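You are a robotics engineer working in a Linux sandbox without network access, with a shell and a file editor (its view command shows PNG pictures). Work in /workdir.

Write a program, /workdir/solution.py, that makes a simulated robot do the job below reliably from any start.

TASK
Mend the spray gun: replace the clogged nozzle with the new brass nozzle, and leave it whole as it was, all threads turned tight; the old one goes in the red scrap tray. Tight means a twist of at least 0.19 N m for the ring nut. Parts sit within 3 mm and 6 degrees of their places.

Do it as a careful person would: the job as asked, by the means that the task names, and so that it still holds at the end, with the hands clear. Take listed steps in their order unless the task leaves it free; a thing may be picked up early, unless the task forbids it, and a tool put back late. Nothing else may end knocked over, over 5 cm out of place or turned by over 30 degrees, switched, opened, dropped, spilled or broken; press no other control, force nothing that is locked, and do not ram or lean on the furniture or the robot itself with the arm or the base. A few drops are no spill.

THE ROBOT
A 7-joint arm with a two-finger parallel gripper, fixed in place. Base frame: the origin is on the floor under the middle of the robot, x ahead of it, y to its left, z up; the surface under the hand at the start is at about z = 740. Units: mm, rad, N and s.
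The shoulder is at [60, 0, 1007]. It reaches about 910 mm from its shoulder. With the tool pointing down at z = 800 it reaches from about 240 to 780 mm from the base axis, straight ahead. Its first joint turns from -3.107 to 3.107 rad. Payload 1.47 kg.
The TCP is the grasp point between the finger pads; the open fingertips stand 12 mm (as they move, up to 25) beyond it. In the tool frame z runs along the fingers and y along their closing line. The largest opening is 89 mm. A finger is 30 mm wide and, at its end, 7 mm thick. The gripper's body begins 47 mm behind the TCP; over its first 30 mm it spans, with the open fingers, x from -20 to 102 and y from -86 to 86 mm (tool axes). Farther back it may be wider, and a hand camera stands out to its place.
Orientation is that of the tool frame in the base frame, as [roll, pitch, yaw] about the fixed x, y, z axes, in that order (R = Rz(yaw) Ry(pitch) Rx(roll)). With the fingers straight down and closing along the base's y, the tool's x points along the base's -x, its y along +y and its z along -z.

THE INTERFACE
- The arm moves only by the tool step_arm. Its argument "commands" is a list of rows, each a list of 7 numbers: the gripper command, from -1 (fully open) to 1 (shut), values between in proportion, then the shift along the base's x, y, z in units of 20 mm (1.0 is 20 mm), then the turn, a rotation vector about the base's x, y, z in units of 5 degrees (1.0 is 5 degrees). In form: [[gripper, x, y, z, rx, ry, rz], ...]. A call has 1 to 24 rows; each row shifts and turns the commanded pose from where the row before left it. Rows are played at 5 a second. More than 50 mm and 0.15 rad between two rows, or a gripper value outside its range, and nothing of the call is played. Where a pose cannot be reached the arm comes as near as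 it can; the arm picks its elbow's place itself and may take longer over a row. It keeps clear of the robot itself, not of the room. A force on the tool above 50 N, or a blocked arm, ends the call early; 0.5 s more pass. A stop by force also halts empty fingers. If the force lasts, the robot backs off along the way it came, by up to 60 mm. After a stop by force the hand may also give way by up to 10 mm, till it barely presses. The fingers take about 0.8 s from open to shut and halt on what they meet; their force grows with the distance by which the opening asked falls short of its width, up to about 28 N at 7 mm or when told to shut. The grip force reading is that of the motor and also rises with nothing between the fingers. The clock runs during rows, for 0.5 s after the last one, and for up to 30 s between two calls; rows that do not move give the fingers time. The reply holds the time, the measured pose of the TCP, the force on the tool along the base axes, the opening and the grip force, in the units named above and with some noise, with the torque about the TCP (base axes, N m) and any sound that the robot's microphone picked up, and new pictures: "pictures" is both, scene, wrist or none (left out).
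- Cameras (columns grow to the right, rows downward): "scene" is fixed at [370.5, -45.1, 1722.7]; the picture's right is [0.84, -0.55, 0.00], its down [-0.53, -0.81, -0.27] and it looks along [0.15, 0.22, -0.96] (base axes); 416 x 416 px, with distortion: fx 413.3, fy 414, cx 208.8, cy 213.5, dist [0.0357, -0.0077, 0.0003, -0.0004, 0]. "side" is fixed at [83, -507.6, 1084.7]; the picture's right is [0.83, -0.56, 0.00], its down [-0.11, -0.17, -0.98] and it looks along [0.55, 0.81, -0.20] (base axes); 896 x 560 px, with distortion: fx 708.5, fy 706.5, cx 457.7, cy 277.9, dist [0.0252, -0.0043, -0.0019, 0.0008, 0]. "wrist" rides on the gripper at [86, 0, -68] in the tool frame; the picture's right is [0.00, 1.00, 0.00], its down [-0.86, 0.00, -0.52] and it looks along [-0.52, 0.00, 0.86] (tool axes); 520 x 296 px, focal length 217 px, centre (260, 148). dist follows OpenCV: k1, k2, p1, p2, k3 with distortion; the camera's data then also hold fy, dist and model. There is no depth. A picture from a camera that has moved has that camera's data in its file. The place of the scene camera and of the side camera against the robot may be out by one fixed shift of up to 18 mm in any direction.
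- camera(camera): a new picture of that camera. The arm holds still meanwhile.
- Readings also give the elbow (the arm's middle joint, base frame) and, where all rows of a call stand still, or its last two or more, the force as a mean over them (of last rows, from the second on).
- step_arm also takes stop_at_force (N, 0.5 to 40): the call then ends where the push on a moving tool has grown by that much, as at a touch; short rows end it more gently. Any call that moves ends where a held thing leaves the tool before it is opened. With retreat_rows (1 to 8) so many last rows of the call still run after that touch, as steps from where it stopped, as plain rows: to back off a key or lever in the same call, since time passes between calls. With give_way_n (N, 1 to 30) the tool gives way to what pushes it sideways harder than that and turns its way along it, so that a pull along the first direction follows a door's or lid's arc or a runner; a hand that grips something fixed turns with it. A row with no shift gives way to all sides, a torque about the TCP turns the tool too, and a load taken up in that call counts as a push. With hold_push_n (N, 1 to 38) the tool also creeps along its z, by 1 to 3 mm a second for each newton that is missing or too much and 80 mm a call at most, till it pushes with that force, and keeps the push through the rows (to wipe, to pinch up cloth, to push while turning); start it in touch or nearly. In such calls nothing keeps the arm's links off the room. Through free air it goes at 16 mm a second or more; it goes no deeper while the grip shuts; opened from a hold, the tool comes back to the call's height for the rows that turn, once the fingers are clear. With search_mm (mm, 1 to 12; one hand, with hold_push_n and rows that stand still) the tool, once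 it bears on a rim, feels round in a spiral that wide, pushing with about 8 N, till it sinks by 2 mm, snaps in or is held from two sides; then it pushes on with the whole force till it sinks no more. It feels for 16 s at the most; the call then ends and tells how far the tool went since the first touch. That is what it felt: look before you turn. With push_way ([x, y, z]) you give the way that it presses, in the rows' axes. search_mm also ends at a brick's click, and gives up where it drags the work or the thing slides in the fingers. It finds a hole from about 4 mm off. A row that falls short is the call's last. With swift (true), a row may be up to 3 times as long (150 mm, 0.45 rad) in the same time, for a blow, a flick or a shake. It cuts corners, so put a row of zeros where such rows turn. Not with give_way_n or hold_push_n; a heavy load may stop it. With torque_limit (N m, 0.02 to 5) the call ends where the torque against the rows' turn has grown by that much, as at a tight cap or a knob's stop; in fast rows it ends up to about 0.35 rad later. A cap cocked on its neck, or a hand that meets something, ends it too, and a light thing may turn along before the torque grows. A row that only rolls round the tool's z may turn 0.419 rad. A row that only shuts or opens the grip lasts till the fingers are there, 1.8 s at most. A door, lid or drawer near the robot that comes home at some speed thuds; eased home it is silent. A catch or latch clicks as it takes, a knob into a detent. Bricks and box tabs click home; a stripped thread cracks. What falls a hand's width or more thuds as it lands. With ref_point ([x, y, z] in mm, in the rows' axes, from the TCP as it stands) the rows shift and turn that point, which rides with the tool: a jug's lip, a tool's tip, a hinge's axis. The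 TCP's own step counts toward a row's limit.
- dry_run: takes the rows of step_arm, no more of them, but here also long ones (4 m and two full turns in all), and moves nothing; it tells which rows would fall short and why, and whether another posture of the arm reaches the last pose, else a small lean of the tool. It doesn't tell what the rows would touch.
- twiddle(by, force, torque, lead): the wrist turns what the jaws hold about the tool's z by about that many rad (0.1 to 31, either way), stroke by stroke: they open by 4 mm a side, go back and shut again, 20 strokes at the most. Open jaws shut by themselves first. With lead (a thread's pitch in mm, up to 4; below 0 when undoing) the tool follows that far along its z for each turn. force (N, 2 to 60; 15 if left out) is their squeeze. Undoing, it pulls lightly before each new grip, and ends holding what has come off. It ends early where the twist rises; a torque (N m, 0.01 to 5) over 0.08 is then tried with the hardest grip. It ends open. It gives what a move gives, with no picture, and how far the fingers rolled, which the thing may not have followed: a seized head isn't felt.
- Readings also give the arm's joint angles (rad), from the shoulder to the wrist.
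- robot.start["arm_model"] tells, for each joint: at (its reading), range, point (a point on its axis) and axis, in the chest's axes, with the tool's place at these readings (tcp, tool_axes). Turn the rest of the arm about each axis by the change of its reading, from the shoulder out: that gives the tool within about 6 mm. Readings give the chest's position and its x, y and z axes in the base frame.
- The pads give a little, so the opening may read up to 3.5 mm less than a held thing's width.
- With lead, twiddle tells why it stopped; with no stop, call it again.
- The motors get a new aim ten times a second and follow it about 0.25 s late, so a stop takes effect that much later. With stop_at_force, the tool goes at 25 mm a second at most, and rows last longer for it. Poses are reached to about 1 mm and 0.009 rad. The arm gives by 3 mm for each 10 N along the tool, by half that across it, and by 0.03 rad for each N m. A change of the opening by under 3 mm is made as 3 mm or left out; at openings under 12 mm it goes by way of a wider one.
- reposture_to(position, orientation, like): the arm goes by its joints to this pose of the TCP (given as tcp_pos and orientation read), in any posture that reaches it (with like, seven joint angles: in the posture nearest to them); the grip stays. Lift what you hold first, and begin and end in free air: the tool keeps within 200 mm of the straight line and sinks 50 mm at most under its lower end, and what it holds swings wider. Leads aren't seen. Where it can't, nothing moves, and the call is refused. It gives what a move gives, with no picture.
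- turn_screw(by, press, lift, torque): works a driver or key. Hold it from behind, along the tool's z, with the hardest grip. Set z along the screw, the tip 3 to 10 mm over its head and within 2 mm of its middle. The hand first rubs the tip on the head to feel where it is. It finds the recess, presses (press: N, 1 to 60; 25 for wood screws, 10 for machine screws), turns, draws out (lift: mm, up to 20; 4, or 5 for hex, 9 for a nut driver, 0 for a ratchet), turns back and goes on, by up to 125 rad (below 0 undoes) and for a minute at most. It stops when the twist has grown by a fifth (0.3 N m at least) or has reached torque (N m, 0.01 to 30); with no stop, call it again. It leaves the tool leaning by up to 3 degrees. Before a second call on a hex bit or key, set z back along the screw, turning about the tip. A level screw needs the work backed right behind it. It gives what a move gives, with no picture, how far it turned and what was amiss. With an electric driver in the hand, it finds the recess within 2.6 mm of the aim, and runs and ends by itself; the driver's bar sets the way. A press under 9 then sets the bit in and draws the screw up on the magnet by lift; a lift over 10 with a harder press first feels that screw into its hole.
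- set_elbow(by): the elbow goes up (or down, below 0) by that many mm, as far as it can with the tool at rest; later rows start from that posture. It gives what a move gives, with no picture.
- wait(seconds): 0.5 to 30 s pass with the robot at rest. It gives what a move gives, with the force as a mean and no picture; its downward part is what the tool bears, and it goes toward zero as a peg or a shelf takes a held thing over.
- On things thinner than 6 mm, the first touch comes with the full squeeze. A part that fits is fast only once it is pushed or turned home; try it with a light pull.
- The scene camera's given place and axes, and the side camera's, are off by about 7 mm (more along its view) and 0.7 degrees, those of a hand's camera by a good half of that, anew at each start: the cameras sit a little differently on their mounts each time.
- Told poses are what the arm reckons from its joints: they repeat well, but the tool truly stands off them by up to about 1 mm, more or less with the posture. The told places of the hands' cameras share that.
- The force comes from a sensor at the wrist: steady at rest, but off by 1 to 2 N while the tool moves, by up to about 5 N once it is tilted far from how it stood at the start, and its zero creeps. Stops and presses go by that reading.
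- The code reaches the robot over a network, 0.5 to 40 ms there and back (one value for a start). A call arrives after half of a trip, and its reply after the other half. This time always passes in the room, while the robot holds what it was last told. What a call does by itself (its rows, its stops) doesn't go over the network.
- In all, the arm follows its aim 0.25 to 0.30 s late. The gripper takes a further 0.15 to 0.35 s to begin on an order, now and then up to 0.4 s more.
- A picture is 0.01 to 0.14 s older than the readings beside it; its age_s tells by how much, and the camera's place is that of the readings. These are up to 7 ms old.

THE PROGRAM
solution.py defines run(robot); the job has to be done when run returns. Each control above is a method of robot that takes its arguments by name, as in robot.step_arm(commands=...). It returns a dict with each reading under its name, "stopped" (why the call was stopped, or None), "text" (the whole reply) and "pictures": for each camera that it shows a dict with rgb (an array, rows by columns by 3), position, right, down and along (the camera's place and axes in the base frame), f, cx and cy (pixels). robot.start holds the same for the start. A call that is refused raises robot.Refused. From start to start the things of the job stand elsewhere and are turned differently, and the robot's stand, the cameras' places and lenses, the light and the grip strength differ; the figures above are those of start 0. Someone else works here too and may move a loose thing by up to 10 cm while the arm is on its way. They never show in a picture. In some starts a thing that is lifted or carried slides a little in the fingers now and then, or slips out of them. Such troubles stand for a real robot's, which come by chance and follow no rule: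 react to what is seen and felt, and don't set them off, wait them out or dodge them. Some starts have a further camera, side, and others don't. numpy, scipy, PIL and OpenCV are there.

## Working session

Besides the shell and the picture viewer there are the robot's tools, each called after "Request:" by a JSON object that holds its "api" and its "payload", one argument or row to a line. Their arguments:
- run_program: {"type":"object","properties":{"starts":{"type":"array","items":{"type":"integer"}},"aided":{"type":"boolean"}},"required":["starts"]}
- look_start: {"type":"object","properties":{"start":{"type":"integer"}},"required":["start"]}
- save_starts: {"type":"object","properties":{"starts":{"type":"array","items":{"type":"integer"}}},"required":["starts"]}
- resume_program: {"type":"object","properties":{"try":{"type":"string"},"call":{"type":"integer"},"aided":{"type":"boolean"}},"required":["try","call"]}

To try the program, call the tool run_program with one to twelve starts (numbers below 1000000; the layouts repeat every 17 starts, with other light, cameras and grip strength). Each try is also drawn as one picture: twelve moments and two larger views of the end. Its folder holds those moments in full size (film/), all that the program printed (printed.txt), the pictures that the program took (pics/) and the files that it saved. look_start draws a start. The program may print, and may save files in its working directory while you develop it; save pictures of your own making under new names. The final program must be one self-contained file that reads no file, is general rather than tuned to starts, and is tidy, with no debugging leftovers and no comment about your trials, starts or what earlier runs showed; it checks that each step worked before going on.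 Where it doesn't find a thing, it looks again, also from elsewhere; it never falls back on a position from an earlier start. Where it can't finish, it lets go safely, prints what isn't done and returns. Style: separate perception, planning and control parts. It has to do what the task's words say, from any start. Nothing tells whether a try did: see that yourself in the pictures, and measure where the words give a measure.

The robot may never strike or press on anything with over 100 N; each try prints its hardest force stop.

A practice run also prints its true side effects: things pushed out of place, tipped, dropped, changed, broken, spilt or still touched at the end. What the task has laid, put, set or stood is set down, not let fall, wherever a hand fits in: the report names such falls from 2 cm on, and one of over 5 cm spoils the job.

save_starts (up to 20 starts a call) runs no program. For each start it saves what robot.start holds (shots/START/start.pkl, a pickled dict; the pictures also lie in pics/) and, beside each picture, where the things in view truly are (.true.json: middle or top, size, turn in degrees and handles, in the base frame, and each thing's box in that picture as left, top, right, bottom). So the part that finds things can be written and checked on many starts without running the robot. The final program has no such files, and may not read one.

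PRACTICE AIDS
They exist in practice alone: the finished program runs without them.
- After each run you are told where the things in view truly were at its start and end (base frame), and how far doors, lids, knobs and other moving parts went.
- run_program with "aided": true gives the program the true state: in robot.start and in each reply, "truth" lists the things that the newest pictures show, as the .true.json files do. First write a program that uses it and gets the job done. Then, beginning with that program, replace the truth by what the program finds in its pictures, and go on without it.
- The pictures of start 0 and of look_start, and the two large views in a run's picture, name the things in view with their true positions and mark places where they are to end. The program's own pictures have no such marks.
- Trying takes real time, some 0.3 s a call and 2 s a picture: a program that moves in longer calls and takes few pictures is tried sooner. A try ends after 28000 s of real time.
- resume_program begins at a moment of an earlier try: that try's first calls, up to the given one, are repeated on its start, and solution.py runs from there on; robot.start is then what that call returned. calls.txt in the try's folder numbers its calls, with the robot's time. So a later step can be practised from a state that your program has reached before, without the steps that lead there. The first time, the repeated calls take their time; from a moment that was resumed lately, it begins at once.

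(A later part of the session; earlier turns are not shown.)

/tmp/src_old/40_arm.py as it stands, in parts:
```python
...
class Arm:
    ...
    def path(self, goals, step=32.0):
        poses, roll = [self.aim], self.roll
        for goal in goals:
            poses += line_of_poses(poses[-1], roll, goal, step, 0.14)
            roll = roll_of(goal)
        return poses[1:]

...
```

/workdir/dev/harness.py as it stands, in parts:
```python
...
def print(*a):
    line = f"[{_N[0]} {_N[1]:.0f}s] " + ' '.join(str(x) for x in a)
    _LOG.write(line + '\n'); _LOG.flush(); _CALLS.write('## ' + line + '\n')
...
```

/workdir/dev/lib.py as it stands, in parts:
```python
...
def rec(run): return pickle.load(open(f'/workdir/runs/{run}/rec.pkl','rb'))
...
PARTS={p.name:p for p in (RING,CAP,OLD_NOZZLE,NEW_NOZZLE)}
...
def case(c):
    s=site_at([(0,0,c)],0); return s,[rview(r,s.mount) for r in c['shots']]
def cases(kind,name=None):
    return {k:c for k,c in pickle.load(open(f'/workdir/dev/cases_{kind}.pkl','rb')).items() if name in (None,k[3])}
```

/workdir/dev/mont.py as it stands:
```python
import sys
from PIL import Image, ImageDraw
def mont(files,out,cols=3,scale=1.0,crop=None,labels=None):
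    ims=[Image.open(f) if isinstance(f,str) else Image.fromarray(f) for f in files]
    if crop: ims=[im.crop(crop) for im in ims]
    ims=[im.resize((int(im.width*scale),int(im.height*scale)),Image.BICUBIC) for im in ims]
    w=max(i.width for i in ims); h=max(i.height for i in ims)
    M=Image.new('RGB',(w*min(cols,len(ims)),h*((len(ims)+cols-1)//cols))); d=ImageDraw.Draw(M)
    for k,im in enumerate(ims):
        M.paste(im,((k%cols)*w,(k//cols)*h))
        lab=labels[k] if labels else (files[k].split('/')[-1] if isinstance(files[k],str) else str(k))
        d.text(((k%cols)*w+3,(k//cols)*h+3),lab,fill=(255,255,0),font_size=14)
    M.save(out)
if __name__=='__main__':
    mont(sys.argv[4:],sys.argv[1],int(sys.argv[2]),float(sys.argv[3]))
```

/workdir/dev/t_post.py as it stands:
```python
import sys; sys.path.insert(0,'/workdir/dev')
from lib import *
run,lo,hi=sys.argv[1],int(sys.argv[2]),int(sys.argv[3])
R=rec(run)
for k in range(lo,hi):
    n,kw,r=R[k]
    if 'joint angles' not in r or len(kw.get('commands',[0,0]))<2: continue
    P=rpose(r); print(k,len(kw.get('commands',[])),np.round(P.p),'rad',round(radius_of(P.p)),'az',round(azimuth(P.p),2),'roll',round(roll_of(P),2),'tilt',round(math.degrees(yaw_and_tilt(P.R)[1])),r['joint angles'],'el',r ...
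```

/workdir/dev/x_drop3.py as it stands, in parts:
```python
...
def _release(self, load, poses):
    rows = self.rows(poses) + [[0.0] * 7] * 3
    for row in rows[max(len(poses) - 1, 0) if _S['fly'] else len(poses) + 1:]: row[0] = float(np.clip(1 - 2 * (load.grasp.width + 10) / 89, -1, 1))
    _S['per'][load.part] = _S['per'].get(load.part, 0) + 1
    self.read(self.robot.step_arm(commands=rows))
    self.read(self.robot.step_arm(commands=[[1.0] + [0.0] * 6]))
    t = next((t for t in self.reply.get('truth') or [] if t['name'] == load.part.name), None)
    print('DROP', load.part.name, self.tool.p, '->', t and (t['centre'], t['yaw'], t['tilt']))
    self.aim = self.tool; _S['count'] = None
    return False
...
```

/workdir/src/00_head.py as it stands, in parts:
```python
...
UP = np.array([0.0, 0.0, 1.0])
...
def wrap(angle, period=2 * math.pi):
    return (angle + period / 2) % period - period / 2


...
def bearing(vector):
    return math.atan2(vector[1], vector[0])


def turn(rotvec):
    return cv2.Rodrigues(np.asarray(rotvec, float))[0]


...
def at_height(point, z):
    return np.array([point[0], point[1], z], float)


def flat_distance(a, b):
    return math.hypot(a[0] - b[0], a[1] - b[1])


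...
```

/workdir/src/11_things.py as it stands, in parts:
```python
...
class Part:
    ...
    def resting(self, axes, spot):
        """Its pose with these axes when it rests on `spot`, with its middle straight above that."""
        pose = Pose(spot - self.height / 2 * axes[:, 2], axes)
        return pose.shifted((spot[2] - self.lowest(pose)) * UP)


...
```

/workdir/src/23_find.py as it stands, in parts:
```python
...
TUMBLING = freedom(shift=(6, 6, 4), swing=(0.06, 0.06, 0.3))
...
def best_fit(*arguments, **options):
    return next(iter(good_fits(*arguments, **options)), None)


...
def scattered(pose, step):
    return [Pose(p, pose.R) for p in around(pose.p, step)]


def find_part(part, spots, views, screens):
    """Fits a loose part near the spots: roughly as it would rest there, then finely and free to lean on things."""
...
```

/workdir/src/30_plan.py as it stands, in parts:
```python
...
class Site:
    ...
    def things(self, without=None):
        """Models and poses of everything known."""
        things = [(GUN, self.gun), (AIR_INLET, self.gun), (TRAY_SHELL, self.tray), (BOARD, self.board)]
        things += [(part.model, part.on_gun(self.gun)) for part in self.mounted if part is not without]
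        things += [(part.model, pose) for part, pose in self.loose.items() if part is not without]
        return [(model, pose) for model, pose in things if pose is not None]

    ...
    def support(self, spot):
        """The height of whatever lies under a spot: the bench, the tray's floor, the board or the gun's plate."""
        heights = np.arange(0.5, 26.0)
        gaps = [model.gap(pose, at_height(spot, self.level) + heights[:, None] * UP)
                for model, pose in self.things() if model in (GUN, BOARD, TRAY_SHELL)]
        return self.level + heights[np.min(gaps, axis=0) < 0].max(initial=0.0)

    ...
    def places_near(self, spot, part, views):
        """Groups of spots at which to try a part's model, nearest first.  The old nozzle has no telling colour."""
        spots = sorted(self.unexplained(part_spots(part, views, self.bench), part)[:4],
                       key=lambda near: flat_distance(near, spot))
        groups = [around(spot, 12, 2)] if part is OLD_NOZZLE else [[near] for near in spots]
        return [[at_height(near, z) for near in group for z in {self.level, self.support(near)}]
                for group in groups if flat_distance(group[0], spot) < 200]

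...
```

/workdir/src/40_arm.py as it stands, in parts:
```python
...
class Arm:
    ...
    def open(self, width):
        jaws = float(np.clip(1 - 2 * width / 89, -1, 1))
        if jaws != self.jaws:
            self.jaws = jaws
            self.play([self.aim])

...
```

```bash
cd /workdir && python3 dev/t_post.py 018_start24 100 140 | cut -c1-170; echo; python3 dev/t_post.py 018_start27 112 146 | cut -c1-170; echo;  python3 dev/t_post.py 018_start30 90 103 | cut -c1-170
```

```text
101 13 [ 259.  435. 1070.] rad 479 az 1.14 roll 2.25 tilt 20 [0.834, 0.215, 0.209, 1.475, 0.204, 1.7, -2.349] el 1282 
103 24 [555.  40. 873.] rad 497 az 0.08 roll 1.9 tilt 0 [0.279, 0.208, -0.206, 2.075, 0.051, 0.864, -1.939] el 1283 
106 15 [556.  40. 846.] rad 498 az 0.08 roll 0.2 tilt 0 [0.501, 0.276, -0.44, 2.094, 0.164, 0.805, -0.318] el 1276 
108 4 [601.  40. 845.] rad 542 az 0.07 roll 0.2 tilt 0 [0.487, 0.422, -0.456, 1.902, 0.239, 0.874, -0.365] el 1255 
110 15 [600.  40. 845.] rad 542 az 0.07 roll -1.5 tilt 0 [0.742, 0.497, -0.75, 1.899, 0.431, 0.909, 1.206] el 1246 
112 11 [728. 225. 890.] rad 705 az 0.33 roll -1.5 tilt 0 [0.496, 1.086, -0.511, 0.656, 0.454, 1.471, 1.368] el 1103 
114 15 [728. 225. 893.] rad 705 az 0.33 roll 0.2 tilt 0 [0.417, 1.052, -0.262, 0.663, 0.229, 1.445, -0.271] el 1108 
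115 2 [727. 225. 890.] rad 704 az 0.33 roll 0.2 tilt 0 [0.419, 1.052, -0.264, 0.672, 0.229, 1.442, -0.271] el 1108 
117 19 [ 692. -186. 1030.] rad 659 az -0.29 roll 0.21 tilt 0 [-0.108, 0.853, -0.489, 0.654, 0.363, 1.693, -0.321] el 1165 
119 15 [ 693. -185. 1031.] rad 659 az -0.28 roll -1.5 tilt 0 [-0.061, 0.881, -0.651, 0.642, 0.496, 1.716, 1.346] el 1161 
122 7 [ 536.  -45. 1071.] rad 478 az -0.09 roll -2.25 tilt 20 [0.916, 0.37, -1.108, 1.485, 0.045, 1.677, 2.145] el 1272 
124 13 [ 530.   34. 1070.] rad 472 az 0.07 roll -1.19 tilt -10 [1.025, 0.066, -1.068, 1.7, 0.215, 1.494, 1.051] el 1298 
126 13 [ 530.   35. 1070.] rad 472 az 0.07 roll 0.01 tilt 25 [1.141, -0.59, -0.867, 2.213, -0.646, 0.962, 0.468] el 1269 
128 13 [ 531.   34. 1071.] rad 472 az 0.07 roll 1.21 tilt -10 [1.979, -0.48, -1.494, 1.658, -0.6, 1.658, -0.766] el 1269 
130 13 [ 525.  115. 1070.] rad 479 az 0.24 roll 2.25 tilt 20 [2.248, -0.908, -1.419, 1.447, -0.571, 1.838, -1.744] el 1194 
132 15 [ 641.  241. 1070.] rad 629 az 0.39 roll 1.92 tilt 1 [3.065, -1.018, -1.597, 0.742, -1.143, 1.951, -1.567] el 1160 row 7 (row 7: joint 1 at its end (1 is at the sh
133 4 [ 640.  238. 1078.] rad 627 az 0.39 roll 1.92 tilt 1 [3.056, -1.005, -1.592, 0.744, -1.14, 1.955, -1.567] el 1163 row 1 (row 1: joint 1 at its end (1 is at the shou
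134 10 [ 637.  237. 1087.] rad 623 az 0.39 roll 1.92 tilt 1 [3.065, -0.991, -1.59, 0.726, -1.136, 1.972, -1.574] el 1167 row 1 (row 1: joint 1 at its end (1 is at the sho
135 4 [ 635.  237. 1090.] rad 622 az 0.39 roll 1.92 tilt 1 [3.072, -0.986, -1.592, 0.714, -1.136, 1.979, -1.578] el 1168 row 1 (row 1: joint 1 at its end (1 is at the sho
136 4 [ 636.  237. 1040.] rad 623 az 0.39 roll 1.92 tilt 1 [2.897, -1.025, -1.583, 1.0, -1.082, 1.836, -1.487] el 1159 
137 4 [ 636.  236. 1090.] rad 623 az 0.39 roll 1.92 tilt 1 [3.068, -0.97, -1.632, 0.719, -1.096, 1.962, -1.583] el 1170 
138 4 [ 636.  236. 1040.] rad 622 az 0.39 roll 1.92 tilt 1 [2.892, -1.023, -1.585, 1.009, -1.079, 1.829, -1.485] el 1159 
139 4 [ 636.  236. 1090.] rad 622 az 0.39 roll 1.92 tilt 1 [3.065, -0.969, -1.635, 0.723, -1.091, 1.958, -1.581] el 1170 

113 15 [628.  79. 846.] rad 574 az 0.14 roll 1.5 tilt 0 [-2.505, -0.557, 2.552, 1.747, 0.37, 0.955, -1.735] el 1233 
115 5 [706.  54. 846.] rad 649 az 0.08 roll 1.5 tilt 0 [-2.653, -0.833, 2.529, 1.312, 0.485, 1.148, -1.749] el 1172 
117 15 [707.  55. 846.] rad 649 az 0.08 roll -0.2 tilt 0 [-2.498, -0.956, 2.231, 1.292, 0.754, 1.246, -0.173] el 1150 
119 8 [556. -11. 846.] rad 496 az -0.02 roll -0.2 tilt 0 [-2.087, -0.576, 1.96, 2.066, 0.674, 0.955, -0.269] el 1242 
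121 15 [556. -12. 846.] rad 497 az -0.02 roll 1.5 tilt 0 [-2.327, -0.384, 2.255, 2.084, 0.394, 0.853, -1.78] el 1266 
123 6 [ 556.  -11. 1032.] rad 496 az -0.02 roll 1.5 tilt 0 [-2.201, -0.106, 2.131, 1.785, 0.093, 1.302, -1.569] el 1295 
124 11 [ 464.  148. 1071.] rad 430 az 0.35 roll 2.25 tilt 20 [-1.955, -0.068, 2.129, 1.686, 0.284, 1.688, -2.438] el 1297 
126 13 [ 477.   68. 1072.] rad 422 az 0.16 roll 1.2 tilt -10 [-2.154, 0.178, 2.473, 1.88, -0.258, 1.492, -1.002] el 1303 
128 13 [ 477.   68. 1071.] rad 422 az 0.16 roll -0.0 tilt 25 [-2.412, 0.597, 2.679, 2.377, -0.391, 0.895, 0.3] el 1276 
130 13 [ 477.   68. 1071.] rad 422 az 0.16 roll -1.21 tilt -10 [-2.391, 0.171, 2.525, 1.887, 0.061, 1.459, 1.178] el 1303 
132 13 [ 490.  -11. 1071.] rad 430 az -0.03 roll -2.25 tilt 20 [-2.419, -0.044, 2.52, 1.691, -0.222, 1.665, 2.377] el 1298 
134 14 [562. -18. 846.] rad 503 az -0.04 roll -1.9 tilt 0 [-2.522, -0.337, 2.452, 2.073, 0.29, 0.824, 1.695] el 1270 
136 15 [562. -18. 846.] rad 503 az -0.04 roll -0.2 tilt 0 [-2.538, -0.333, 2.468, 2.073, 0.283, 0.824, -0.003] el 1271 
138 13 [ 711. -200.  970.] rad 681 az -0.3 roll -0.2 tilt 0 [-3.061, -1.187, 1.674, 0.667, 1.25, 1.803, -0.106] el 1112 
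139 2 [ 711. -200.  970.] rad 681 az -0.3 roll -0.2 tilt 0 [-3.063, -1.187, 1.674, 0.667, 1.25, 1.803, -0.106] el 1112 
142 15 [ 710. -200.  970.] rad 680 az -0.3 roll 1.5 tilt 0 [-3.06, -1.197, 1.637, 0.672, 1.29, 1.82, -1.813] el 1111 
143 2 [ 710. -200.  970.] rad 680 az -0.3 roll 1.5 tilt 0 [-3.06, -1.197, 1.637, 0.672, 1.29, 1.82, -1.813] el 1111 

91 15 [608.  55. 845.] rad 550 az 0.1 roll 0.2 tilt 0 [2.489, -0.588, -2.269, 1.845, -0.543, 0.967, 0.159] el 1232 
93 6 [ 607.   55. 1030.] rad 550 az 0.1 roll 0.2 tilt 0 [2.438, -0.401, -2.138, 1.536, -0.34, 1.393, 0.026] el 1266 
94 24 [ 272.  374. 1070.] rad 430 az 1.06 roll 2.25 tilt 20 [2.724, -0.175, -1.695, 1.702, 0.093, 1.639, -2.271] el 1294 
96 13 [ 333.  323. 1070.] rad 423 az 0.87 roll 1.2 tilt -10 [2.634, 0.506, -1.972, 1.878, 0.291, 1.499, -1.489] el 1273 
98 13 [ 332.  323. 1070.] rad 422 az 0.87 roll 0.09 tilt 22 [2.995, 0.73, -2.395, 2.297, 0.705, 1.117, -0.639] el 1251 row 13 (row 13: the arm would meet the robot's body
100 13 [ 333.  323. 1070.] rad 423 az 0.87 roll -1.13 tilt -13 [2.505, 0.419, -2.004, 1.862, 0.553, 1.614, 0.672] el 1284 
102 13 [ 394.  272. 1070.] rad 431 az 0.68 roll -2.16 tilt 17 [2.211, 0.592, -1.78, 1.745, 0.284, 1.618, 1.85] el 1256 
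```

```bash
cd /workdir && cat > dev/t_post2.py <<'E'
import sys; sys.path.insert(0,'/workdir/dev')
from lib import *
for d in sorted(glob.glob('/workdir/runs/0*_start*')):
    b=os.path.basename(d)
    if b[:3] not in sys.argv[1:] or not os.path.exists(d+'/rec.pkl'): continue
    R=rec(b); J=np.array([r['joint angles'] for n,kw,r in R if 'joint angles' in r]); E=np.array([r['elbow'][2] for n,kw,r in R if 'elbow' in r])
    print(b,'j1',J[:,0].min(),J[:,0].max(),'j2',J[:,1].min(),'j3',J[:,2].min(),J[:,2].max(),'j7',J[:,6].min(),J[:,6].max(),'elbow',E.min())
E
python3 dev/t_post2.py 016 020
```

```text
016_start2 j1 -0.843 1.175 j2 -0.869 j3 -0.778 0.796 j7 -2.998 2.74 elbow 1154.0
016_start3 j1 -0.185 1.412 j2 -0.773 j3 -0.71 0.417 j7 -2.873 2.409 elbow 1214.0
016_start4 j1 0.342 1.333 j2 -0.375 j3 -0.356 0.436 j7 -2.419 2.342 elbow 1200.9
016_start6 j1 -0.112 1.461 j2 -0.693 j3 -0.897 0.497 j7 -2.868 2.236 elbow 1137.0
016_start7 j1 -0.513 0.464 j2 -0.298 j3 -0.124 0.806 j7 -2.15 2.705 elbow 1129.0
016_start8 j1 -0.66 1.421 j2 -0.75 j3 -0.723 0.225 j7 -2.911 2.169 elbow 1172.1
020_start103 j1 -1.67 -0.257 j2 -1.03 j3 -0.609 0.688 j7 -2.323 2.786 elbow 1193.1
020_start33 j1 -0.096 1.023 j2 -0.304 j3 -0.475 0.286 j7 -2.414 2.33 elbow 1128.9
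020_start34 j1 -0.194 1.908 j2 -0.951 j3 -1.85 0.372 j7 -3.005 3.061 elbow 1166.1
020_start35 j1 -1.051 0.094 j2 -0.199 j3 -1.016 -0.059 j7 -2.412 2.44 elbow 1176.9
020_start36 j1 0.251 1.388 j2 -0.195 j3 -0.536 0.45 j7 -2.396 2.22 elbow 1168.1
020_start37 j1 -0.183 0.674 j2 -0.466 j3 -0.241 0.414 j7 -2.503 2.403 elbow 1216.9
020_start38 j1 0.089 1.358 j2 -0.867 j3 -0.714 0.778 j7 -2.889 2.41 elbow 1200.1
020_start39 j1 -1.475 0.29 j2 -0.691 j3 -0.349 0.792 j7 -2.398 2.805 elbow 1155.8
```

```bash
cd /workdir && sed -n '/^\[225 /,/^\[275 /p' runs/021_start48/log.txt | cut -c1-200; grep -E "^(22[6-9]|23[0-9]|24[0-9]|25[01]|26[89]|27[0-3]) " runs/021_start48/moves.txt | sed -E 's/step_arm//; s/ F\[.*j7[^b]*brass/ brass/; s/\| .*//' | cut -c1-170
```

```text
[225 570s] examine brass nozzle [613.3 188.  739.1] 0.64
[225 570s] located brass nozzle [613.5 190.9 750.4] 89.4 -93
[227 576s] pick turning brass nozzle [-0.3 -0.4  0. ] 0.42 1.2 57 36.0 [6.2 0. ]
[233 590s] set down brass nozzle True [0.4 0.1 1.9] 1.28 -32
[239 600s] examine brass nozzle [665.4 125.1 739.1] 0.55
[239 600s] located brass nozzle [666.8 125.3 760.2] 0.9 -79
[241 604s] pick axial brass nozzle [-0.1 -0.1  0. ] 0.53 -0.38 0 36.0 [73.3  0. ]
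[247 614s] gun [519.6 196.2 739.5] [-0.1  0.   0. ] -89.9 0.52
[247 614s] hold brass nozzle [ 0.  -0.2 39.3] (array([-0.1,  0.7, 39.9]), 0.0, 0.28)
[250 620s] set on brass nozzle True [ 0.  -0.   7.6] [0.1 0.3 1. ]
[251 625s] search [-0.4 -0.2  7.7] [0.4 0.9 1.2] stopped in row 2: it sank and bears again, or is held from two sides; the commanded pose is now the measured one
[252 626s] hold brass nozzle [-0.1  0.7 39.9] None
[254 628s] set on brass nozzle True [-0.4 -0.2  7.7] [0.2 0.2 1. ]
[255 632s] search [-1.1 -0.5  7.6] [1.3 1.  0.6] stopped in row 2: it sank and bears again, or is held from two sides; the commanded pose is now the measured one
[256 633s] hold brass nozzle [-0.1  0.7 39.9] None
[258 635s] set on brass nozzle True [-1.  -0.4  7.4] [0.5 0.1 1.3]
[259 640s] search [-1.7 -0.8  7.4] [1.9 1.3 0.5] stopped in row 2: it sank and bears again, or is held from two sides; the commanded pose is now the measured one
[260 640s] hold brass nozzle [-0.1  0.7 39.9] None
[262 643s] set on brass nozzle True [-1.6 -0.7  7.3] [0.5 0.2 0.9]
[263 647s] search [-2.6 -1.1  8.3] [1.  0.9 0.6] stopped in row 2: it sank and bears again, or is held from two sides; the commanded pose is now the measured one
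[264 648s] hold brass nozzle [-0.1  0.7 39.9] None
[267 657s] set down brass nozzle True [ 0.  -0.2  6.2] -0.42 0
[269 660s] the brass nozzle didn't go on; putting that right
[273 666s] examine brass nozzle [415.  -25.2 739.1] 0.56
[273 666s] located brass nozzle [415.9 -24.8 760.3] 0.7 -124
[275 671s] pick axial brass nozzle [ 0.2 -0.2  0. ] 0.5 1.29 0 36.0 [45.  0.]
226  n15 {} t575.7 [610.7, 137.3, 795.3] [3.14, -0.998, 1.513] brass [612.0, 191.0, 751.0] y172.0 t90 
227  n1 {'pictures': 'wrist'} t576.5 [610.2, 137.0, 795.1] [-3.141, -0.995, 1.51] brass [612.0, 191.0, 751.0] y172.0 t90 
228  n1 {} t577.4 [610.7, 147.4, 787.3] [-3.141, -0.995, 1.51] brass [612.0, 191.0, 751.0] y172.0 t90 
229  n12 {'stop_at_force': 4.0} t580.3 [612.6, 178.1, 767.1] [-3.141, -0.995, 1.51] brass [612.0, 191.0, 751.0] y172.0 t90 
230  n1 {} t582.1 [612.6, 178.1, 767.1] [-3.141, -0.995, 1.51] brass [613.0, 191.0, 751.0] y174.0 t90 
231  n4 {} t583.4 [610.1, 136.7, 794.5] [-3.141, -0.995, 1.51] brass [611.0, 150.0, 778.0] y174.0 t90 
232  n14 {} t586.8 [665.9, 141.6, 800.3] [3.131, 0.56, 1.505] brass [665.0, 126.0, 787.0] y-124.0 t177 
233  n13 {'stop_at_force': 3.0} t589.7 [666.3, 141.6, 771.6] [3.133, 0.56, 1.506] F[0.3, 0.1, -1.0] M[-0.09, 0.06, -0.02] w22.0 j7 -0.817 stopped in row 12: the force on 
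234  n1 {} t591.1 [666.3, 141.6, 771.6] [3.133, 0.558, 1.506] F[0.3, -0.1, -1.1] M[-0.08, 0.06, -0.02] w36.0 j7 -0.817    
235  n4 {} t592.4 [667.2, 168.1, 814.3] [3.131, 0.558, 1.504] F[0.3, 0.0, -1.0] M[-0.08, 0.05, -0.02] w36.0 j7 -0.845    
236  n7 {} t594.4 [665.2, 124.8, 844.6] [-3.141, -0.002, 1.447] F[0.4, 0.2, -0.4] M[-0.03, 0.08, 0.0] w36.0 j7 -1.075    
237  n1 {'pictures': 'wrist'} t595.1 [665.3, 124.9, 844.4] [-3.141, -0.002, 1.447] F[0.5, 0.2, -0.4] M[-0.04, 0.09, 0.0] w36.0 j7 -1.073    
238  n15 {} t598.7 [666.3, 124.6, 844.6] [-3.138, -0.002, -0.253] F[0.4, 0.1, -0.5] M[-0.03, 0.08, 0.0] w36.0 j7 0.489    
239  n1 {'pictures': 'wrist'} t599.5 [666.2, 124.7, 844.6] [-3.138, -0.002, -0.251] F[0.4, 0.1, -0.5] M[-0.02, 0.07, 0.0] w36.0 j7 0.489    
240  n3 {} t603.5 [666.6, 125.1, 831.4] [-3.138, -0.003, -0.173] F[0.6, 0.0, -0.4] M[-0.01, 0.1, 0.0] w36.0 j7 0.415    
241  n1 {'pictures': 'wrist'} t604.2 [666.4, 125.2, 831.4] [-3.138, -0.003, -0.173] F[0.5, 0.0, -0.6] M[-0.01, 0.09, 0.0] w36.0 j7 0.415    
242  n1 {} t605.1 [667.4, 125.4, 817.7] [-3.138, -0.003, -0.173] F[0.4, 0.2, -0.1] M[-0.04, 0.07, 0.01] w36.0 j7 0.417    
243  n12 {'stop_at_force': 4.0} t608.1 [666.5, 125.4, 781.5] [-3.14, -0.002, -0.173] F[0.5, 0.1, -0.3] M[-0.02, 0.09, 0.01] w36.0 j7 0.421    
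244  n1 {} t609.5 [666.5, 125.4, 781.7] [-3.14, -0.002, -0.173] brass [666.0, 126.0, 758.0] y-124.0 t180 
245  n4 {} t610.8 [666.5, 125.2, 830.8] [-3.14, -0.002, -0.173] brass [666.0, 126.0, 807.0] y-124.0 t180 
246  n12 {} t613.8 [519.6, 196.1, 971.3] [-3.138, -0.002, 0.039] brass [519.0, 196.0, 948.0] y-112.0 t180 
247  n1 {'pictures': 'wrist'} t614.5 [520.0, 195.9, 971.3] [-3.138, -0.002, 0.039] brass [519.0, 196.0, 948.0] y-112.0 t180 
248  n1 {} t615.4 [519.5, 197.6, 971.3] [3.128, -0.01, 0.038] brass [519.0, 197.0, 948.0] y-112.0 t179 
249  n18 {'stop_at_force': 3.0} t619.1 [519.4, 197.3, 930.9] [3.128, -0.01, 0.038] F[0.6, 0.3, -0.2] M[-0.04, 0.09, -0.01] w22.0 j7 0.408 stopped in row 16: the force on 
250  n5 {'stop_at_force': 3.0} t620.1 [519.4, 197.3, 930.9] [3.128, -0.01, 0.038] F[0.5, 0.3, 0.0] M[-0.06, 0.08, 0.0] w22.0 j7 0.408 stopped in row 3: the force on the t
251  n2 {'hold_push_n': 5, 'search_mm': 6, 'push_way': [0, 0, -1]} t624.7 [519.0, 197.1, 931.0] [3.137, -0.024, 0.038] F[0.8, 0.9, 0.2] M[-0.03, 0.08, 0.0] w22.0 j7 0.403
268  n1 {} t658.4 [415.3, -24.0, 785.1] [3.131, -0.005, -0.485] brass [415.0, -24.0, 758.0] y-144.0 t180 
269  n4 {} t659.8 [415.7, -23.1, 835.3] [3.131, -0.007, -0.485] brass [415.0, -24.0, 758.0] y-144.0 t180 
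270  n3 {} t661.0 [415.0, -25.5, 844.4] [3.14, 0.004, -0.494] brass [415.0, -24.0, 758.0] y-144.0 t180 
271  n1 {'pictures': 'wrist'} t661.7 [415.0, -25.5, 844.2] [3.14, 0.004, -0.494] brass [415.0, -24.0, 758.0] y-144.0 t180 
272  n15 {} t665.3 [415.0, -25.3, 844.4] [-3.138, 0.003, 1.208] brass [415.0, -24.0, 758.0] y-144.0 t180 
273  n1 {'pictures': 'wrist'} t666.0 [415.0, -25.4, 844.3] [-3.138, 0.004, 1.206] brass [415.0, -24.0, 758.0] y-144.0 t180 
```

```bash
cd /workdir && cat src/23_find.py src/22_fit.py
```

```text
SLIDING = freedom(shift=(8, 8, 0), swing=(0, 0, 0.1))
TUMBLING = freedom(shift=(6, 6, 4), swing=(0.06, 0.06, 0.3))


FOUND = 0.38   # the least support with which a loose part counts as found


def colour_map(views, chart, colour, z):
    """For each cell of the level z, the share of the views that see this colour there."""
    layers = np.array([chart.lay_out(view, [getattr(view.colours, colour) * view.clear, view.clear], z)
                       for view in views])
    return layers[:, 0].sum(0) / np.maximum(layers[:, 1].sum(0), 1)


def likely_places(views, colour, z, footprint, size, turns=1, least=0.3):
    """Poses on the level z, best first, where a footprint is filled with a colour and its surroundings are not."""
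    cell = 5.0 if size > 100 else 3.0
    chart = Chart(SHOULDER + (330, 0, 0), 1600, cell)
    seen = colour_map(views, chart, colour, z)
    steps = np.arange(-(size / 2 + 30) // cell, (size / 2 + 30) // cell + 1.5) * cell
    x, y = np.meshgrid(steps - steps.mean(), steps - steps.mean())
    yaws, scores = np.arange(turns) * math.pi / turns, []
    for yaw in yaws:
        inside = footprint(x * math.cos(yaw) + y * math.sin(yaw), y * math.cos(yaw) - x * math.sin(yaw))
        around = grown(inside, round(24 / cell)) & ~grown(inside, round(11 / cell))
        scores.append(cv2.filter2D(seen, -1, inside / inside.sum() - around / around.sum()))
    best = np.max(scores, axis=0) * (radius_of(chart.xy) > 200) * (radius_of(chart.xy) < 830)
    rows, columns = np.nonzero((best > least) & (best == ndimage.maximum_filter(best, round(size / cell))))
    return [Pose.upright(chart.points((column, row), z), yaws[np.argmax([score[row, column] for score in scores])])
            for row, column in sorted(zip(rows, columns), key=lambda place: -best[place])]


def rectangle(block):
    return lambda x, y: (abs(x) < block.high[0]) & (abs(y) < block.high[1])


def good_fits(model, starts, views, ways, least=0.0, least_seen=0.0, **options):
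    """The fits from several starting poses, best first, without the poor ones."""
    fits = [fit_model(model, start, views, ways, **options) for start in starts]
    return sorted((fit for fit in fits if fit.support >= least and fit.seen >= least_seen), key=lambda f: -f.support)


def best_fit(*arguments, **options):
    return next(iter(good_fits(*arguments, **options)), None)


def find_gun(views, level, least=0.3):
    places = likely_places(views, "green", level + 12, rectangle(PLATE), 250, turns=24, least=0.2)
    starts = [Pose.upright(at_height(place.p - PLATE.place.p[0] * heading(place.yaw + half), level), place.yaw + half)
              for place in places[:3] for half in (0, math.pi)]
    return best_fit(GUN, starts, views, SLIDING, least)


def find_tray(views, bench):
    places = likely_places(views, "red", bench.level + 14, rectangle(TRAY.solids[0]), 150, turns=18)
    return best_fit(TRAY, bench.keep(places, 100)[:3], views, SLIDING, 0.35)


def find_board(views, bench):
    """The spares board has the bench's colour, so it is found by its two holes."""
    places = likely_places(views, "black", bench.level + 23, lambda x, y: np.hypot(abs(x) - 25, y) < 7, 66, turns=24)
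    return best_fit(BOARD, bench.keep(places, 60)[:6], views, SLIDING, 0.38, reach=6)


def find_scrap(view, tray):
    """The spot in the red tray that has the old nozzle's colour and size, or None."""
    x, y = np.meshgrid(np.arange(-48, 49), np.arange(-39, 40))
    points = tray.apply(np.dstack([x, y, np.full(x.shape, 18)]))
    filled = ndimage.uniform_filter(sample(view.colours.beige * view.clear, view.project(points)), 17, mode="constant")
    dbg("scrap", round(float(filled.max()), 2))
    return at_height(points[filled > 0.9 * filled.max()].mean(0), tray.p[2]) if filled.max() > 0.55 else None


def part_spots(part, views, bench):
    """Spots on the bench, likeliest first, where there is something of a part's colour and size."""
    radius = 0.42 * part.width
    places = likely_places(views, part.colour, bench.level + 14, lambda x, y: np.hypot(x, y) < radius, 2.4 * radius)
    return sorted((place.p for place in bench.keep(places, 70)), key=lambda spot: bench.inside(spot) < 0)


def resting_axes(part):
    """The ways in which a part may come to rest: on its foot, upside down, and on its side."""
    eighths = np.arange(8) * math.pi / 4
    spins = [turn(angle * UP) for angle in (eighths[:4] if part.keyed else [0.0])]
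    ends = [np.eye(3)] + ([turn([0, math.pi, 0])] if part in (RING, CAP) else [])
    side = turn([0, math.radians(101 if part is CAP else 90), 0])
    return [axes @ spin for axes in ends + [turn(yaw * UP) @ side for yaw in eighths] for spin in spins]


def around(spot, step, rings=1):
    """A spot and more in rings round it, all about a step apart."""
    return [spot] + [spot + ring * step * heading(k * math.pi / 3 / ring)
                     for ring in range(1, rings + 1) for k in range(6 * ring)]


def scattered(pose, step):
    return [Pose(p, pose.R) for p in around(pose.p, step)]


def find_part(part, spots, views, screens):
    """Fits a loose part near the spots: roughly as it would rest there, then finely and free to lean on things."""
    options = dict(least_seen=0.35, screens=screens, pivot=part.height / 2)
    starts = [part.resting(axes, spot) for spot in spots for axes in resting_axes(part)]
    starts = [start for ways, count in ((freedom((6, 6, 0), (0, 0, 0.3)), 4), (TUMBLING, 3))
              for fit in good_fits(part.model, starts, views, ways, **options)[:count]
              for start in scattered(fit.pose, 4)]
    fits = good_fits(part.model, starts, views, TUMBLING, FOUND, reach=4, **options)
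    return next((fit for fit in fits if part.lowest(fit.pose) > min(spot[2] for spot in spots) - 6), None)


def find_again(part, pose, view, screens):
    """Fits a part where it is expected to lie."""
    ways = freedom((4, 4, 0), (0, 0, 0.15 if part.keyed or is_lying(pose) else 0))
    return best_fit(part.model, scattered(pose, 3), [view], ways, 0.25, reach=4, screens=screens, pivot=part.height / 2)


def head_poses(part, gun):
    """The ways in which a part may come to rest on the gun's head, other than on its seat."""
    seat, face = part.on_gun(gun), gun.p + HEAD_TOP * UP
    if part in (CAP, RING):
        spins = [turn(k * math.pi / 4 * UP) for k in range(4 if part.keyed else 1)]
        poses = [Pose(seat.p + higher * UP, turn(lean) @ spin) for spin in spins for higher in (0, 12, 24, 34)
                 for lean in around(0 * UP, 0.25)[:7 if higher else 1]]
        hooked = [(turn(lean * np.cross(UP, heading(side))), face + 20 * heading(side) + higher * UP)
                  for side in np.arange(12) * math.pi / 6 for lean, higher in ((0.6, 28), (1.15, 20))]
        return poses + [Pose(middle - part.height / 2 * axes[:, 2], axes) for axes, middle in hooked if part is RING]
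    return ([part.resting(axes, spot) for spot in around(face, 13) for axes in resting_axes(part)]
            + [part.resting(turn([0, math.pi, 0]), face - 7 * UP)])


def is_bare(gun, view):
    """Whether the face of the gun's head is smooth all round, with nothing on it."""
    colours = sample(view.colours.log, view.project(gun.apply(circle(14.5, HEAD_TOP, 1.2)[0])))
    return np.abs(colours - np.roll(colours, 3, axis=0)).max() < 0.22


def find_on_head(part, gun, views, screens):
    """Fits a part on the gun's head.  Any pose but its seat has to fit clearly better."""
    if all(is_bare(gun, view) for view in views):
        return None
    spin, options = 0.2 * part.keyed, dict(least_seen=0.35, screens=screens, pivot=part.height / 2)
    seated = best_fit(part.model, [part.on_gun(gun)], views, freedom((3, 3, 4), (0.03, 0.03, spin)), 0.3, **options)
    least = seated.support + 0.04 if seated else 0.3
    ways = freedom((4, 4, 4), (0.1, 0.1, 0.3))
    return best_fit(part.model, head_poses(part, gun), views, ways, least, **options) or seated


def find_in_jaws(part, in_hand, view):
    """Fits an upright part in the jaws, down which it may have slid."""
    starts = [(view.tool * in_hand).shifted(-lower * UP) for lower in (0, 4, 8, 12)]
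    ways = freedom(shift=(0.5, 0.7, 2), swing=(0, 0, 0.05 if part.keyed else 0), axes=view.tool.R)
    return best_fit(part.model, starts, [view], ways, 0.2, reach=6, pivot=part.height / 2)


class EdgeEvidence:
    """For the outline points of a posed model in one view: how much edge there is at each offset."""

    def __init__(self, model, pose, view, screens, reach):
        eye = view.camera.p
        points, tangents, outward, colours = model.outline(pose, eye)
        self.total = len(points)
        seen = view.shows(view.project(points))
        if view.tool is not None:
            screens = [*screens, (fingers(view.width), view.tool)]
        for other, place in screens:
            seen &= ~other.hides(place, points, eye, 1.0)
        self.view, self.points, colours = view, points[seen], colours[seen]
        self.pixels = view.project(self.points)
        side = unit(np.cross(tangents[seen], eye - self.points))
        side *= np.sign((side * outward[seen]).sum(1, keepdims=True))
        self.normals = unit(view.project(self.points + side) - self.pixels)
        offsets = np.arange(-reach - 3, reach + 3.1, 0.5)
        line = self.pixels[:, None] + offsets[:, None] * self.normals[:, None]
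        self.offsets = offsets[6:-6]
        self.strength = np.zeros((len(line), len(self.offsets)))
        if len(line):
            self.strength = self.steps(line) * self.colour_gate(line, colours) * view.shows(line[:, 6:-6], 1)

    def steps(self, line):
        """Changes along the lines, with colour counting more than brightness."""
        rgb = ndimage.gaussian_filter1d(sample(self.view.rgb, line), 1.2, axis=1)
        change = (rgb[:, 7:-5] - rgb[:, 5:-7]) / (ndimage.uniform_filter1d(rgb, 12, axis=1)[:, 6:-6] + 20)
        grey = change.mean(-1, keepdims=True)
        power = grey[..., 0] ** 2 + 3 * ((change - grey) ** 2).sum(-1)
        crest = power / (ndimage.maximum_filter1d(power, 9, axis=1) + 1e-9)
        return power / (power + 0.07 ** 2) * crest ** 2

    def colour_gate(self, line, colours):
        """High where a solid's colour lies inside the offset and not outside it, where the bench is beige too."""
        gate = np.full((len(line), len(self.offsets)), 0.5)
        for colour in set(colours) - {"plain"}:
            mine = colours == colour
            share = sample(getattr(self.view.colours, colour), line[mine])
            inside = np.maximum(share[:, :-12], share[:, 3:-9])
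            outside = np.minimum(share[:, 12:], share[:, 9:-3]) * (0.55 if colour == "beige" else 1)
            gate[mine] = 0.08 + 0.92 * np.clip(1.5 * (inside - outside), 0, 1)
        return gate

    def shift(self, moved_points):
        return ((self.view.project(moved_points) - self.pixels) * self.normals).sum(-1)

    def pull(self, at, blur):
        """The offsets that the edges near `at` draw the points to, and the trust in them."""
        weights = self.strength * np.exp(-0.5 * ((self.offsets - at[:, None]) / blur) ** 2)
        mass = weights.sum(1) + 1e-9
        return (weights * self.offsets).sum(1) / mass, mass / (mass + 1.0)

    def support(self):
        return self.strength[:, np.abs(self.offsets) <= 0.5].max(1) if len(self.points) else np.zeros(0)


@dataclass
class Fit:
    pose: Pose
    support: float   # how well the outline in view lies on edges of the right colour, 0 to 1
    seen: float      # the share of the outline that is in view


def freedom(shift=(0, 0, 0), swing=(0, 0, 0), axes=np.eye(3)):
    """The ways in which a pose may be off: one row of shift and rotation vector for each spread given."""
    ways = np.kron(np.eye(2), axes.T) * np.array([*shift, *swing], float)[:, None]
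    return ways[ways.any(1)]


def fit_model(model, start, views, ways, reach=10, screens=(), pivot=18.0):
    """Moves a model from `start`, in the given ways, till its outline lies on the edges in the views."""
    centre = start.apply(pivot * UP)

    def posed(amounts):
        twist = amounts @ ways
        rotation = turn(twist[3:])
        return Pose(centre + twist[:3] + rotation @ (start.p - centre), rotation @ start.R)

    amounts = np.zeros(len(ways))
    for span in (reach, max(reach / 2, 4), 3, 3):
        pose = posed(amounts)
        evidence = [EdgeEvidence(model, pose, view, screens, math.ceil(span)) for view in views]
        evidence = [e for e in evidence if len(e.points)]
        if not evidence:
            return Fit(start, 0.0, 0.0)
        nudges = [posed(amounts + 0.01 * way) * pose.inverse() for way in np.eye(len(ways))]
        slopes = [np.column_stack([e.shift(nudge.apply(e.points)) / 0.01 for nudge in nudges]) for e in evidence]
        step = np.zeros(len(ways))
        for blur in np.geomspace(span / 2, max(span / 6, 0.8), 10):
            matrix, vector = np.eye(len(ways)), -amounts
            for e, slope in zip(evidence, slopes):
                target, trust = e.pull(slope @ step, blur)
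                weighted = slope.T * trust / blur
                matrix, vector = matrix + weighted @ slope, vector + weighted @ target
            step = np.linalg.solve(matrix, vector)
        amounts = amounts + step
    return rate(model, posed(amounts), views, screens)


def rate(model, pose, views, screens=()):
    evidence = [EdgeEvidence(model, pose, view, screens, 3) for view in views]
    support = np.concatenate([e.support() for e in evidence])
    return Fit(pose, support.sum() / (len(support) + 5), len(support) / max(sum(e.total for e in evidence), 1))
```

```bash
cd /workdir && sed -n '40,80p' dev/lib.py; cat dev/v6.py; cat dev/t_bench.py; cat dev/mk_cases.py
```

```text
    v=View(r['pictures']['wrist'],rpose(r),r['width'])
    return v.remount(mount) if mount else v
def replay_job(run, upto=None, hook=None):
    """runs the solution.py of that run against its own record; returns its namespace and job"""
    src=open(f'/workdir/runs/{run}/solution.py').read().split('# ---- dev harness ----')[0]
    import types
    mod=types.ModuleType('old'); sys.modules['old']=mod; ns=mod.__dict__; exec(compile(src,'old','exec'),ns); ns['print']=ns['dbg']=lambda *a:None
    R=rec(run); k=[0]
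    class Stop(BaseException): pass
    class Rob:
        start=R[0][2]; Refused=ValueError
        def __getattr__(s,name):
            def call(**kw):
                k[0]+=1
                if k[0]>=len(R) or (upto and k[0]>upto): raise Stop()
                if hook: hook(k[0],job)
                return R[k[0]][2]
            return call
    job=ns['Job'](Rob())
    try: job.mend()
    except Stop: pass
    except Exception as e: print('ended',e)
    return ns,job
def mount_run(run):
    f=f'/workdir/runs/{run}/mount.pkl'
    if not os.path.exists(f):
        ns,job=replay_job(run,24); pickle.dump((job.arm.mount.p,job.arm.mount.R,job.site.level),open(f,'wb'))
    p,R,z=pickle.load(open(f,'rb')); return Pose(p,R),z
def truth(r,name):
    return next((t for t in r.get('truth') or [] if t['name']==name),None)

PARTS={p.name:p for p in (RING,CAP,OLD_NOZZLE,NEW_NOZZLE)}
def site_at(R,k):
    d=R[k][2]['snap']; P=lambda q:q and Pose(*q); s=Site(); b=s.bench
    s.gun,s.tray,s.board=P(d['gun']),P(d['tray']),P(d['board']); s.loose={PARTS[n]:P(q) for n,q in d['loose'].items()}
    s.mounted=[PARTS[n] for n in d['mounted']]; s.failed=[P(q) for q in d['failed']]; b.level,b.top,b.wood,b.top_depth,s.open_depth=d['level'],d['top'],d['wood'],d['top_depth'],d['open_depth']
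    s.mount=P(d['mount']); return s
def pics(R,lo=1,hi=9999): return [k for k,(n,kw,r) in enumerate(R) if lo<=k<=hi and 'wrist' in (r.get('pictures') or {})]
def case(c):
    s=site_at([(0,0,c)],0); return s,[rview(r,s.mount) for r in c['shots']]
def cases(kind,name=None):
from lib import *
import lib
lib.FOUND=0
C=cases('examine'); ims=[]
for key in sys.argv[1:]:
    run,k=key.split(':'); k,c=next((q,c) for q,c in C.items() if q[:2]==(run,int(k)))
    s,V=case(c); part=PARTS[k[3]]; spot=c['spot']
    if part is OLD_NOZZLE: spots=around(np.array([*c['truth']['centre'][:2],s.level]),8)
    else: spots=s.unexplained(part_spots(part,V,s.bench),part)[:3]
    print(k,spot,spots[:3],c['truth']['centre'],[v.tool.p for v in V])
    spots=[at_height(n,z) for n in spots if flat_distance(n,spot)<200 for z in {s.level,s.support(n)}]
    f=find_part(part,spots,V,s.things(part)); print(f.support,f.seen,part.middle(f.pose),part.lowest(f.pose)-s.level)
    ims+=[overlay(v,[(part.model,f.pose)],scale=3,size=(120,100),centre=v.project(part.middle(f.pose))) for v in V]
mont(ims,'/workdir/pics/a.png',4)
from lib import *
import lib
from multiprocessing import Pool
lib.FOUND=0.0
def one(kc):
    k,c=kc; s,V=case(c); part=PARTS[k[3]]; spot=c['spot']; t=c['truth']
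    if part is OLD_NOZZLE: spots=around(spot,12)+[spot+24*heading(a) for a in np.arange(12)*math.pi/6]
    else: spots=s.unexplained(part_spots(part,V,s.bench),part)[:3]
    spots=[at_height(n,z) for n in spots if flat_distance(n,spot)<200 for z in {s.level,s.support(n)}]
    t0=time.process_time(); f=find_part(part,spots,V,s.things(part))
    if not f: return k,0,999,0,t['tilt'],flat_distance(spot,t['centre']),t['centre'][2],0,0
    return k,f.support,np.linalg.norm(part.middle(f.pose)-[0,0,s.level-740]-t['centre']),math.degrees(f.pose.lean),t['tilt'],flat_distance(spot,t['centre']),t['centre'][2],f.seen,time.process_time()-t0
if __name__=='__main__':
    C=cases('examine'); C={k:c for k,c in C.items() if len(sys.argv)<2 or any(k[0].startswith(a) for a in sys.argv[1:])}
    out=Pool(2).map(one,C.items(),4); pickle.dump(out,open('bench.pkl','wb'))
    for name in PARTS:
        o=[r for r in out if r[0][3]==name]
        good=[r for r in o if r[2]<3 and abs(r[3]-r[4])<8]; bad=[r for r in o if r not in good]
        print(name,len(o),'good',len(good),np.sort([r[1] for r in good])[:8],'err',np.percentile([r[2] for r in good],[50,95]) if good else '','cpu',max((r[8] for r in o),default=0))
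        for r in sorted(bad,key=lambda r:-r[1]):
            if r[1]>0.33 or (r[5]<25 and r[6]<800): print('   ',r[0][:2],'sup %.2f err %.0f lean %.0f/%.0f d %.0f z %.0f seen %.2f'%r[1:8])
# collects the close looks of recorded runs, with the truth
from lib import *
import re, PIL.Image as I
def tru_near(R,k,name):
    return next((truth(R[j][2],name) for j in list(range(k,0,-1))[:3]+list(range(k,min(k+8,len(R))))+list(range(k,0,-1)) if truth(R[j][2],name)),None)
def slim(r): return dict(pictures={'wrist':{**r['pictures']['wrist'],'rgb':np.asarray(r['pictures']['wrist']['rgb'],np.uint8)}},tcp_pos=r['tcp_pos'],orientation=r['orientation'],width=r['width'])
C={k:c for kind in ('examine','head','pick') for k,c in cases(kind).items()}
for d in [d for a in sys.argv[1:] for d in sorted(glob.glob(f'/workdir/runs/{a}_*'))]:
    run=os.path.basename(d); R=rec(run)
    if 'snap' not in R[1][2]:
        ns,job=replay_job(run,26); s=job.site; P=lambda q:q and (q.p,q.R)
        base=dict(gun=P(s.gun),tray=P(s.tray),board=P(s.board),loose={},mounted=[],failed=[],level=s.level,mount=P(job.arm.mount),top=s.bench.top,wood=s.bench.wood,top_depth=s.bench.top_depth,open_depth=s.open_depth,load=None)
    L=open(d+'/log.txt').read().split('\n')
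    for i,line in enumerate(L):
        m=re.match(r'\[(\d+) \d+s\] (examine|head|pick \w+) (\w+ \w+) ',line)
        if not m: continue
        k=int(m[1]); kind=m[2].split()[0]; ks=pics(R,1,k)[-(1 if kind=='pick' else 2):]
        spot=np.array(re.search(r'\[([^\]]*)\]',line[m.end():])[1].split(),float)
        snap=R[k][2].get('snap') or base
        C[run,k,kind,m[3]]=dict(snap=snap,real='snap' in R[k][2],shots=[slim(R[j][2]) for j in ks],spot=spot,truth=tru_near(R,k,m[3]),all={n:tru_near(R,k,n) for n in PARTS},line=line)
for kind in ('examine','head','pick'): pickle.dump({k:c for k,c in C.items() if k[2]==kind},open(f'/workdir/dev/cases_{kind}.pkl','wb'))
print(len(C))
```

```bash
cd /workdir/dev && python3 mk_cases.py 020 021 && cat > t_ends.py <<'E'
from lib import *
import lib
from multiprocessing import Pool
def one(kc):
    k,c=kc; s,V=case(c); part=PARTS[k[3]]; t=c['truth']
    spot=np.array([*t['centre'][:2],s.level]); spot=at_height(spot,s.support(spot))
    out=[]
    for half in (90,-90):
        axes=turn(math.radians(t['yaw']+half)*UP)@turn([0,math.pi/2,0])
        f=best_fit(part.model,scattered(part.resting(axes,spot),3),V,TUMBLING,reach=4,screens=s.things(part),pivot=18)
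        out.append((f.support,math.degrees(bearing(f.pose.axis)),f.pose.p,f.pose.R))
    fits=(find_part(part,spots,V,s.things(part)) for spots in s.places_near(c['spot'],part,V)); f=next(filter(None,fits),None)
    return k,out,f and (f.support,math.degrees(bearing(f.pose.axis)),math.degrees(f.pose.lean))
if __name__=='__main__':
    C={k:c for k,c in cases('examine').items() if 'nozzle' in k[3] and c['truth'] and abs(c['truth']['tilt']-90)<12 and flat_distance(c['spot'],c['truth']['centre'])<35 and c['truth']['centre'][2]<790}
    out=Pool(2).map(one,C.items(),2); pickle.dump(out,open('ends.pkl','wb'))
    for k,o,f in out:
        o=sorted(o,key=lambda q:-q[0]); print(k[0],k[1],k[3][:5],'%.2f@%4.0f %.2f@%4.0f'%(*o[0][:2],*o[1][:2]),f and '%.2f@%4.0f l%.0f'%f, '<<<<' if f and abs(wrap(f[1]-o[0][1],360))>30 else '')
E
time python3 t_ends.py
```

```text
859
015_start5 24 brass 0.55@ -12 0.51@ 166 0.56@ -12 l95 
015_start5 118 brass 0.59@ -72 0.51@ 103 0.59@ -72 l87 
015_start5 129 brass 0.60@ -78 0.49@  97 0.60@ -78 l87 
017_start11 24 brass 0.56@  84 0.43@ -90 0.56@  84 l88 
017_start11 126 brass 0.62@  85 0.45@ -91 0.63@  85 l88 
017_start11 139 brass 0.60@  97 0.45@ -82 0.62@  97 l87 
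017_start13 24 brass 0.60@-154 0.42@  24 0.60@-154 l93 
017_start13 119 brass 0.57@ -90 0.45@  89 0.58@ -90 l93 
017_start13 131 brass 0.67@ -50 0.48@ 128 0.67@ -50 l93 
017_start15 120 brass 0.63@  80 0.49@ -97 0.64@  80 l88 
017_start15 135 brass 0.64@  80 0.55@ -97 0.64@  80 l88 
017_start15 147 brass 0.61@  78 0.59@-100 0.61@  79 l90 
017_start16 112 clogg 0.57@ -49 0.41@ 133 0.57@ -49 l91 
017_start16 167 brass 0.73@ 179 0.40@  -1 0.73@ 179 l91 
017_start16 181 brass 0.61@ -91 0.44@  88 0.61@ -92 l88 
017_start18 112 brass 0.66@ -83 0.53@  96 0.69@ -83 l93 
017_start18 128 brass 0.73@  87 0.51@ -96 0.73@  87 l93 
017_start19 174 clogg 0.68@ 122 0.52@ -58 0.68@ 123 l93 
017_start9 24 brass 0.61@  -9 0.50@ 171 0.61@  -9 l89 
017_start9 116 brass 0.54@  21 0.48@-163 0.54@  22 l89 
017_start9 133 brass 0.60@  50 0.48@-133 0.60@  50 l89 
018_start21 153 clogg 0.49@ 168 0.33@ -14 0.49@ 168 l91 
018_start22 24 brass 0.59@ -11 0.54@ 167 0.59@ -11 l93 
018_start22 128 clogg 0.47@-114 0.35@  71 0.47@-113 l88 
018_start22 157 clogg 0.47@-114 0.34@  72 0.48@-114 l90 
018_start25 144 clogg 0.53@  31 0.40@-154 0.53@  31 l90 
018_start25 158 clogg 0.78@  43 0.52@-137 0.78@  43 l90 
018_start26 24 brass 0.58@  -8 0.56@ 176 0.58@  -8 l92 
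018_start28 25 brass 0.53@  82 0.50@ -99 0.53@  82 l91 
018_start28 114 clogg 0.53@   3 0.35@-176 0.53@   3 l90 
018_start28 142 brass 0.53@  82 0.40@ -95 0.54@  82 l87 
018_start28 177 brass 0.63@-164 0.47@  13 0.63@-164 l91 
018_start28 191 brass 0.63@-104 0.46@  76 0.64@-104 l92 
018_start30 24 brass 0.67@-154 0.45@  23 0.67@-154 l93 
020_start39 24 brass 0.59@ -12 0.52@ 169 0.59@ -12 l94 
020_start39 112 brass 0.55@  13 0.45@-165 0.55@  14 l88 
021_start40 160 brass 0.62@ 117 0.45@ -66 0.63@ 118 l84 
021_start42 135 clogg 0.60@  53 0.38@-130 0.60@  53 l90 
021_start42 164 clogg 0.58@-121 0.43@  58 0.59@-121 l90 
021_start43 25 brass 0.65@  -9 0.56@ 171 0.65@  -9 l90 
021_start43 126 brass 0.58@  21 0.53@-159 0.58@  22 l90 
021_start45 24 brass 0.54@  84 0.50@ -92 0.54@  84 l90 
021_start47 24 brass 0.62@-154 0.43@  23 0.62@-154 l92 
021_start47 150 brass 0.66@ -95 0.44@  87 0.66@ -96 l95 
021_start47 181 brass 0.68@  72 0.53@-104 0.68@  72 l89 
021_start47 196 brass 0.57@ 101 0.46@ -81 0.57@ 101 l88 
021_start48 225 brass 0.64@ -93 0.61@  82 0.64@ -93 l89 
021_start48 322 brass 0.70@-173 0.40@   9 0.70@-173 l90 
021_start48 336 brass 0.70@-111 0.43@  68 0.70@-111 l91 
021_start51 128 clogg 0.56@-145 0.40@  34 0.56@-146 l92 
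real	3m7.330s
user	5m49.041s
sys	0m0.402s
```

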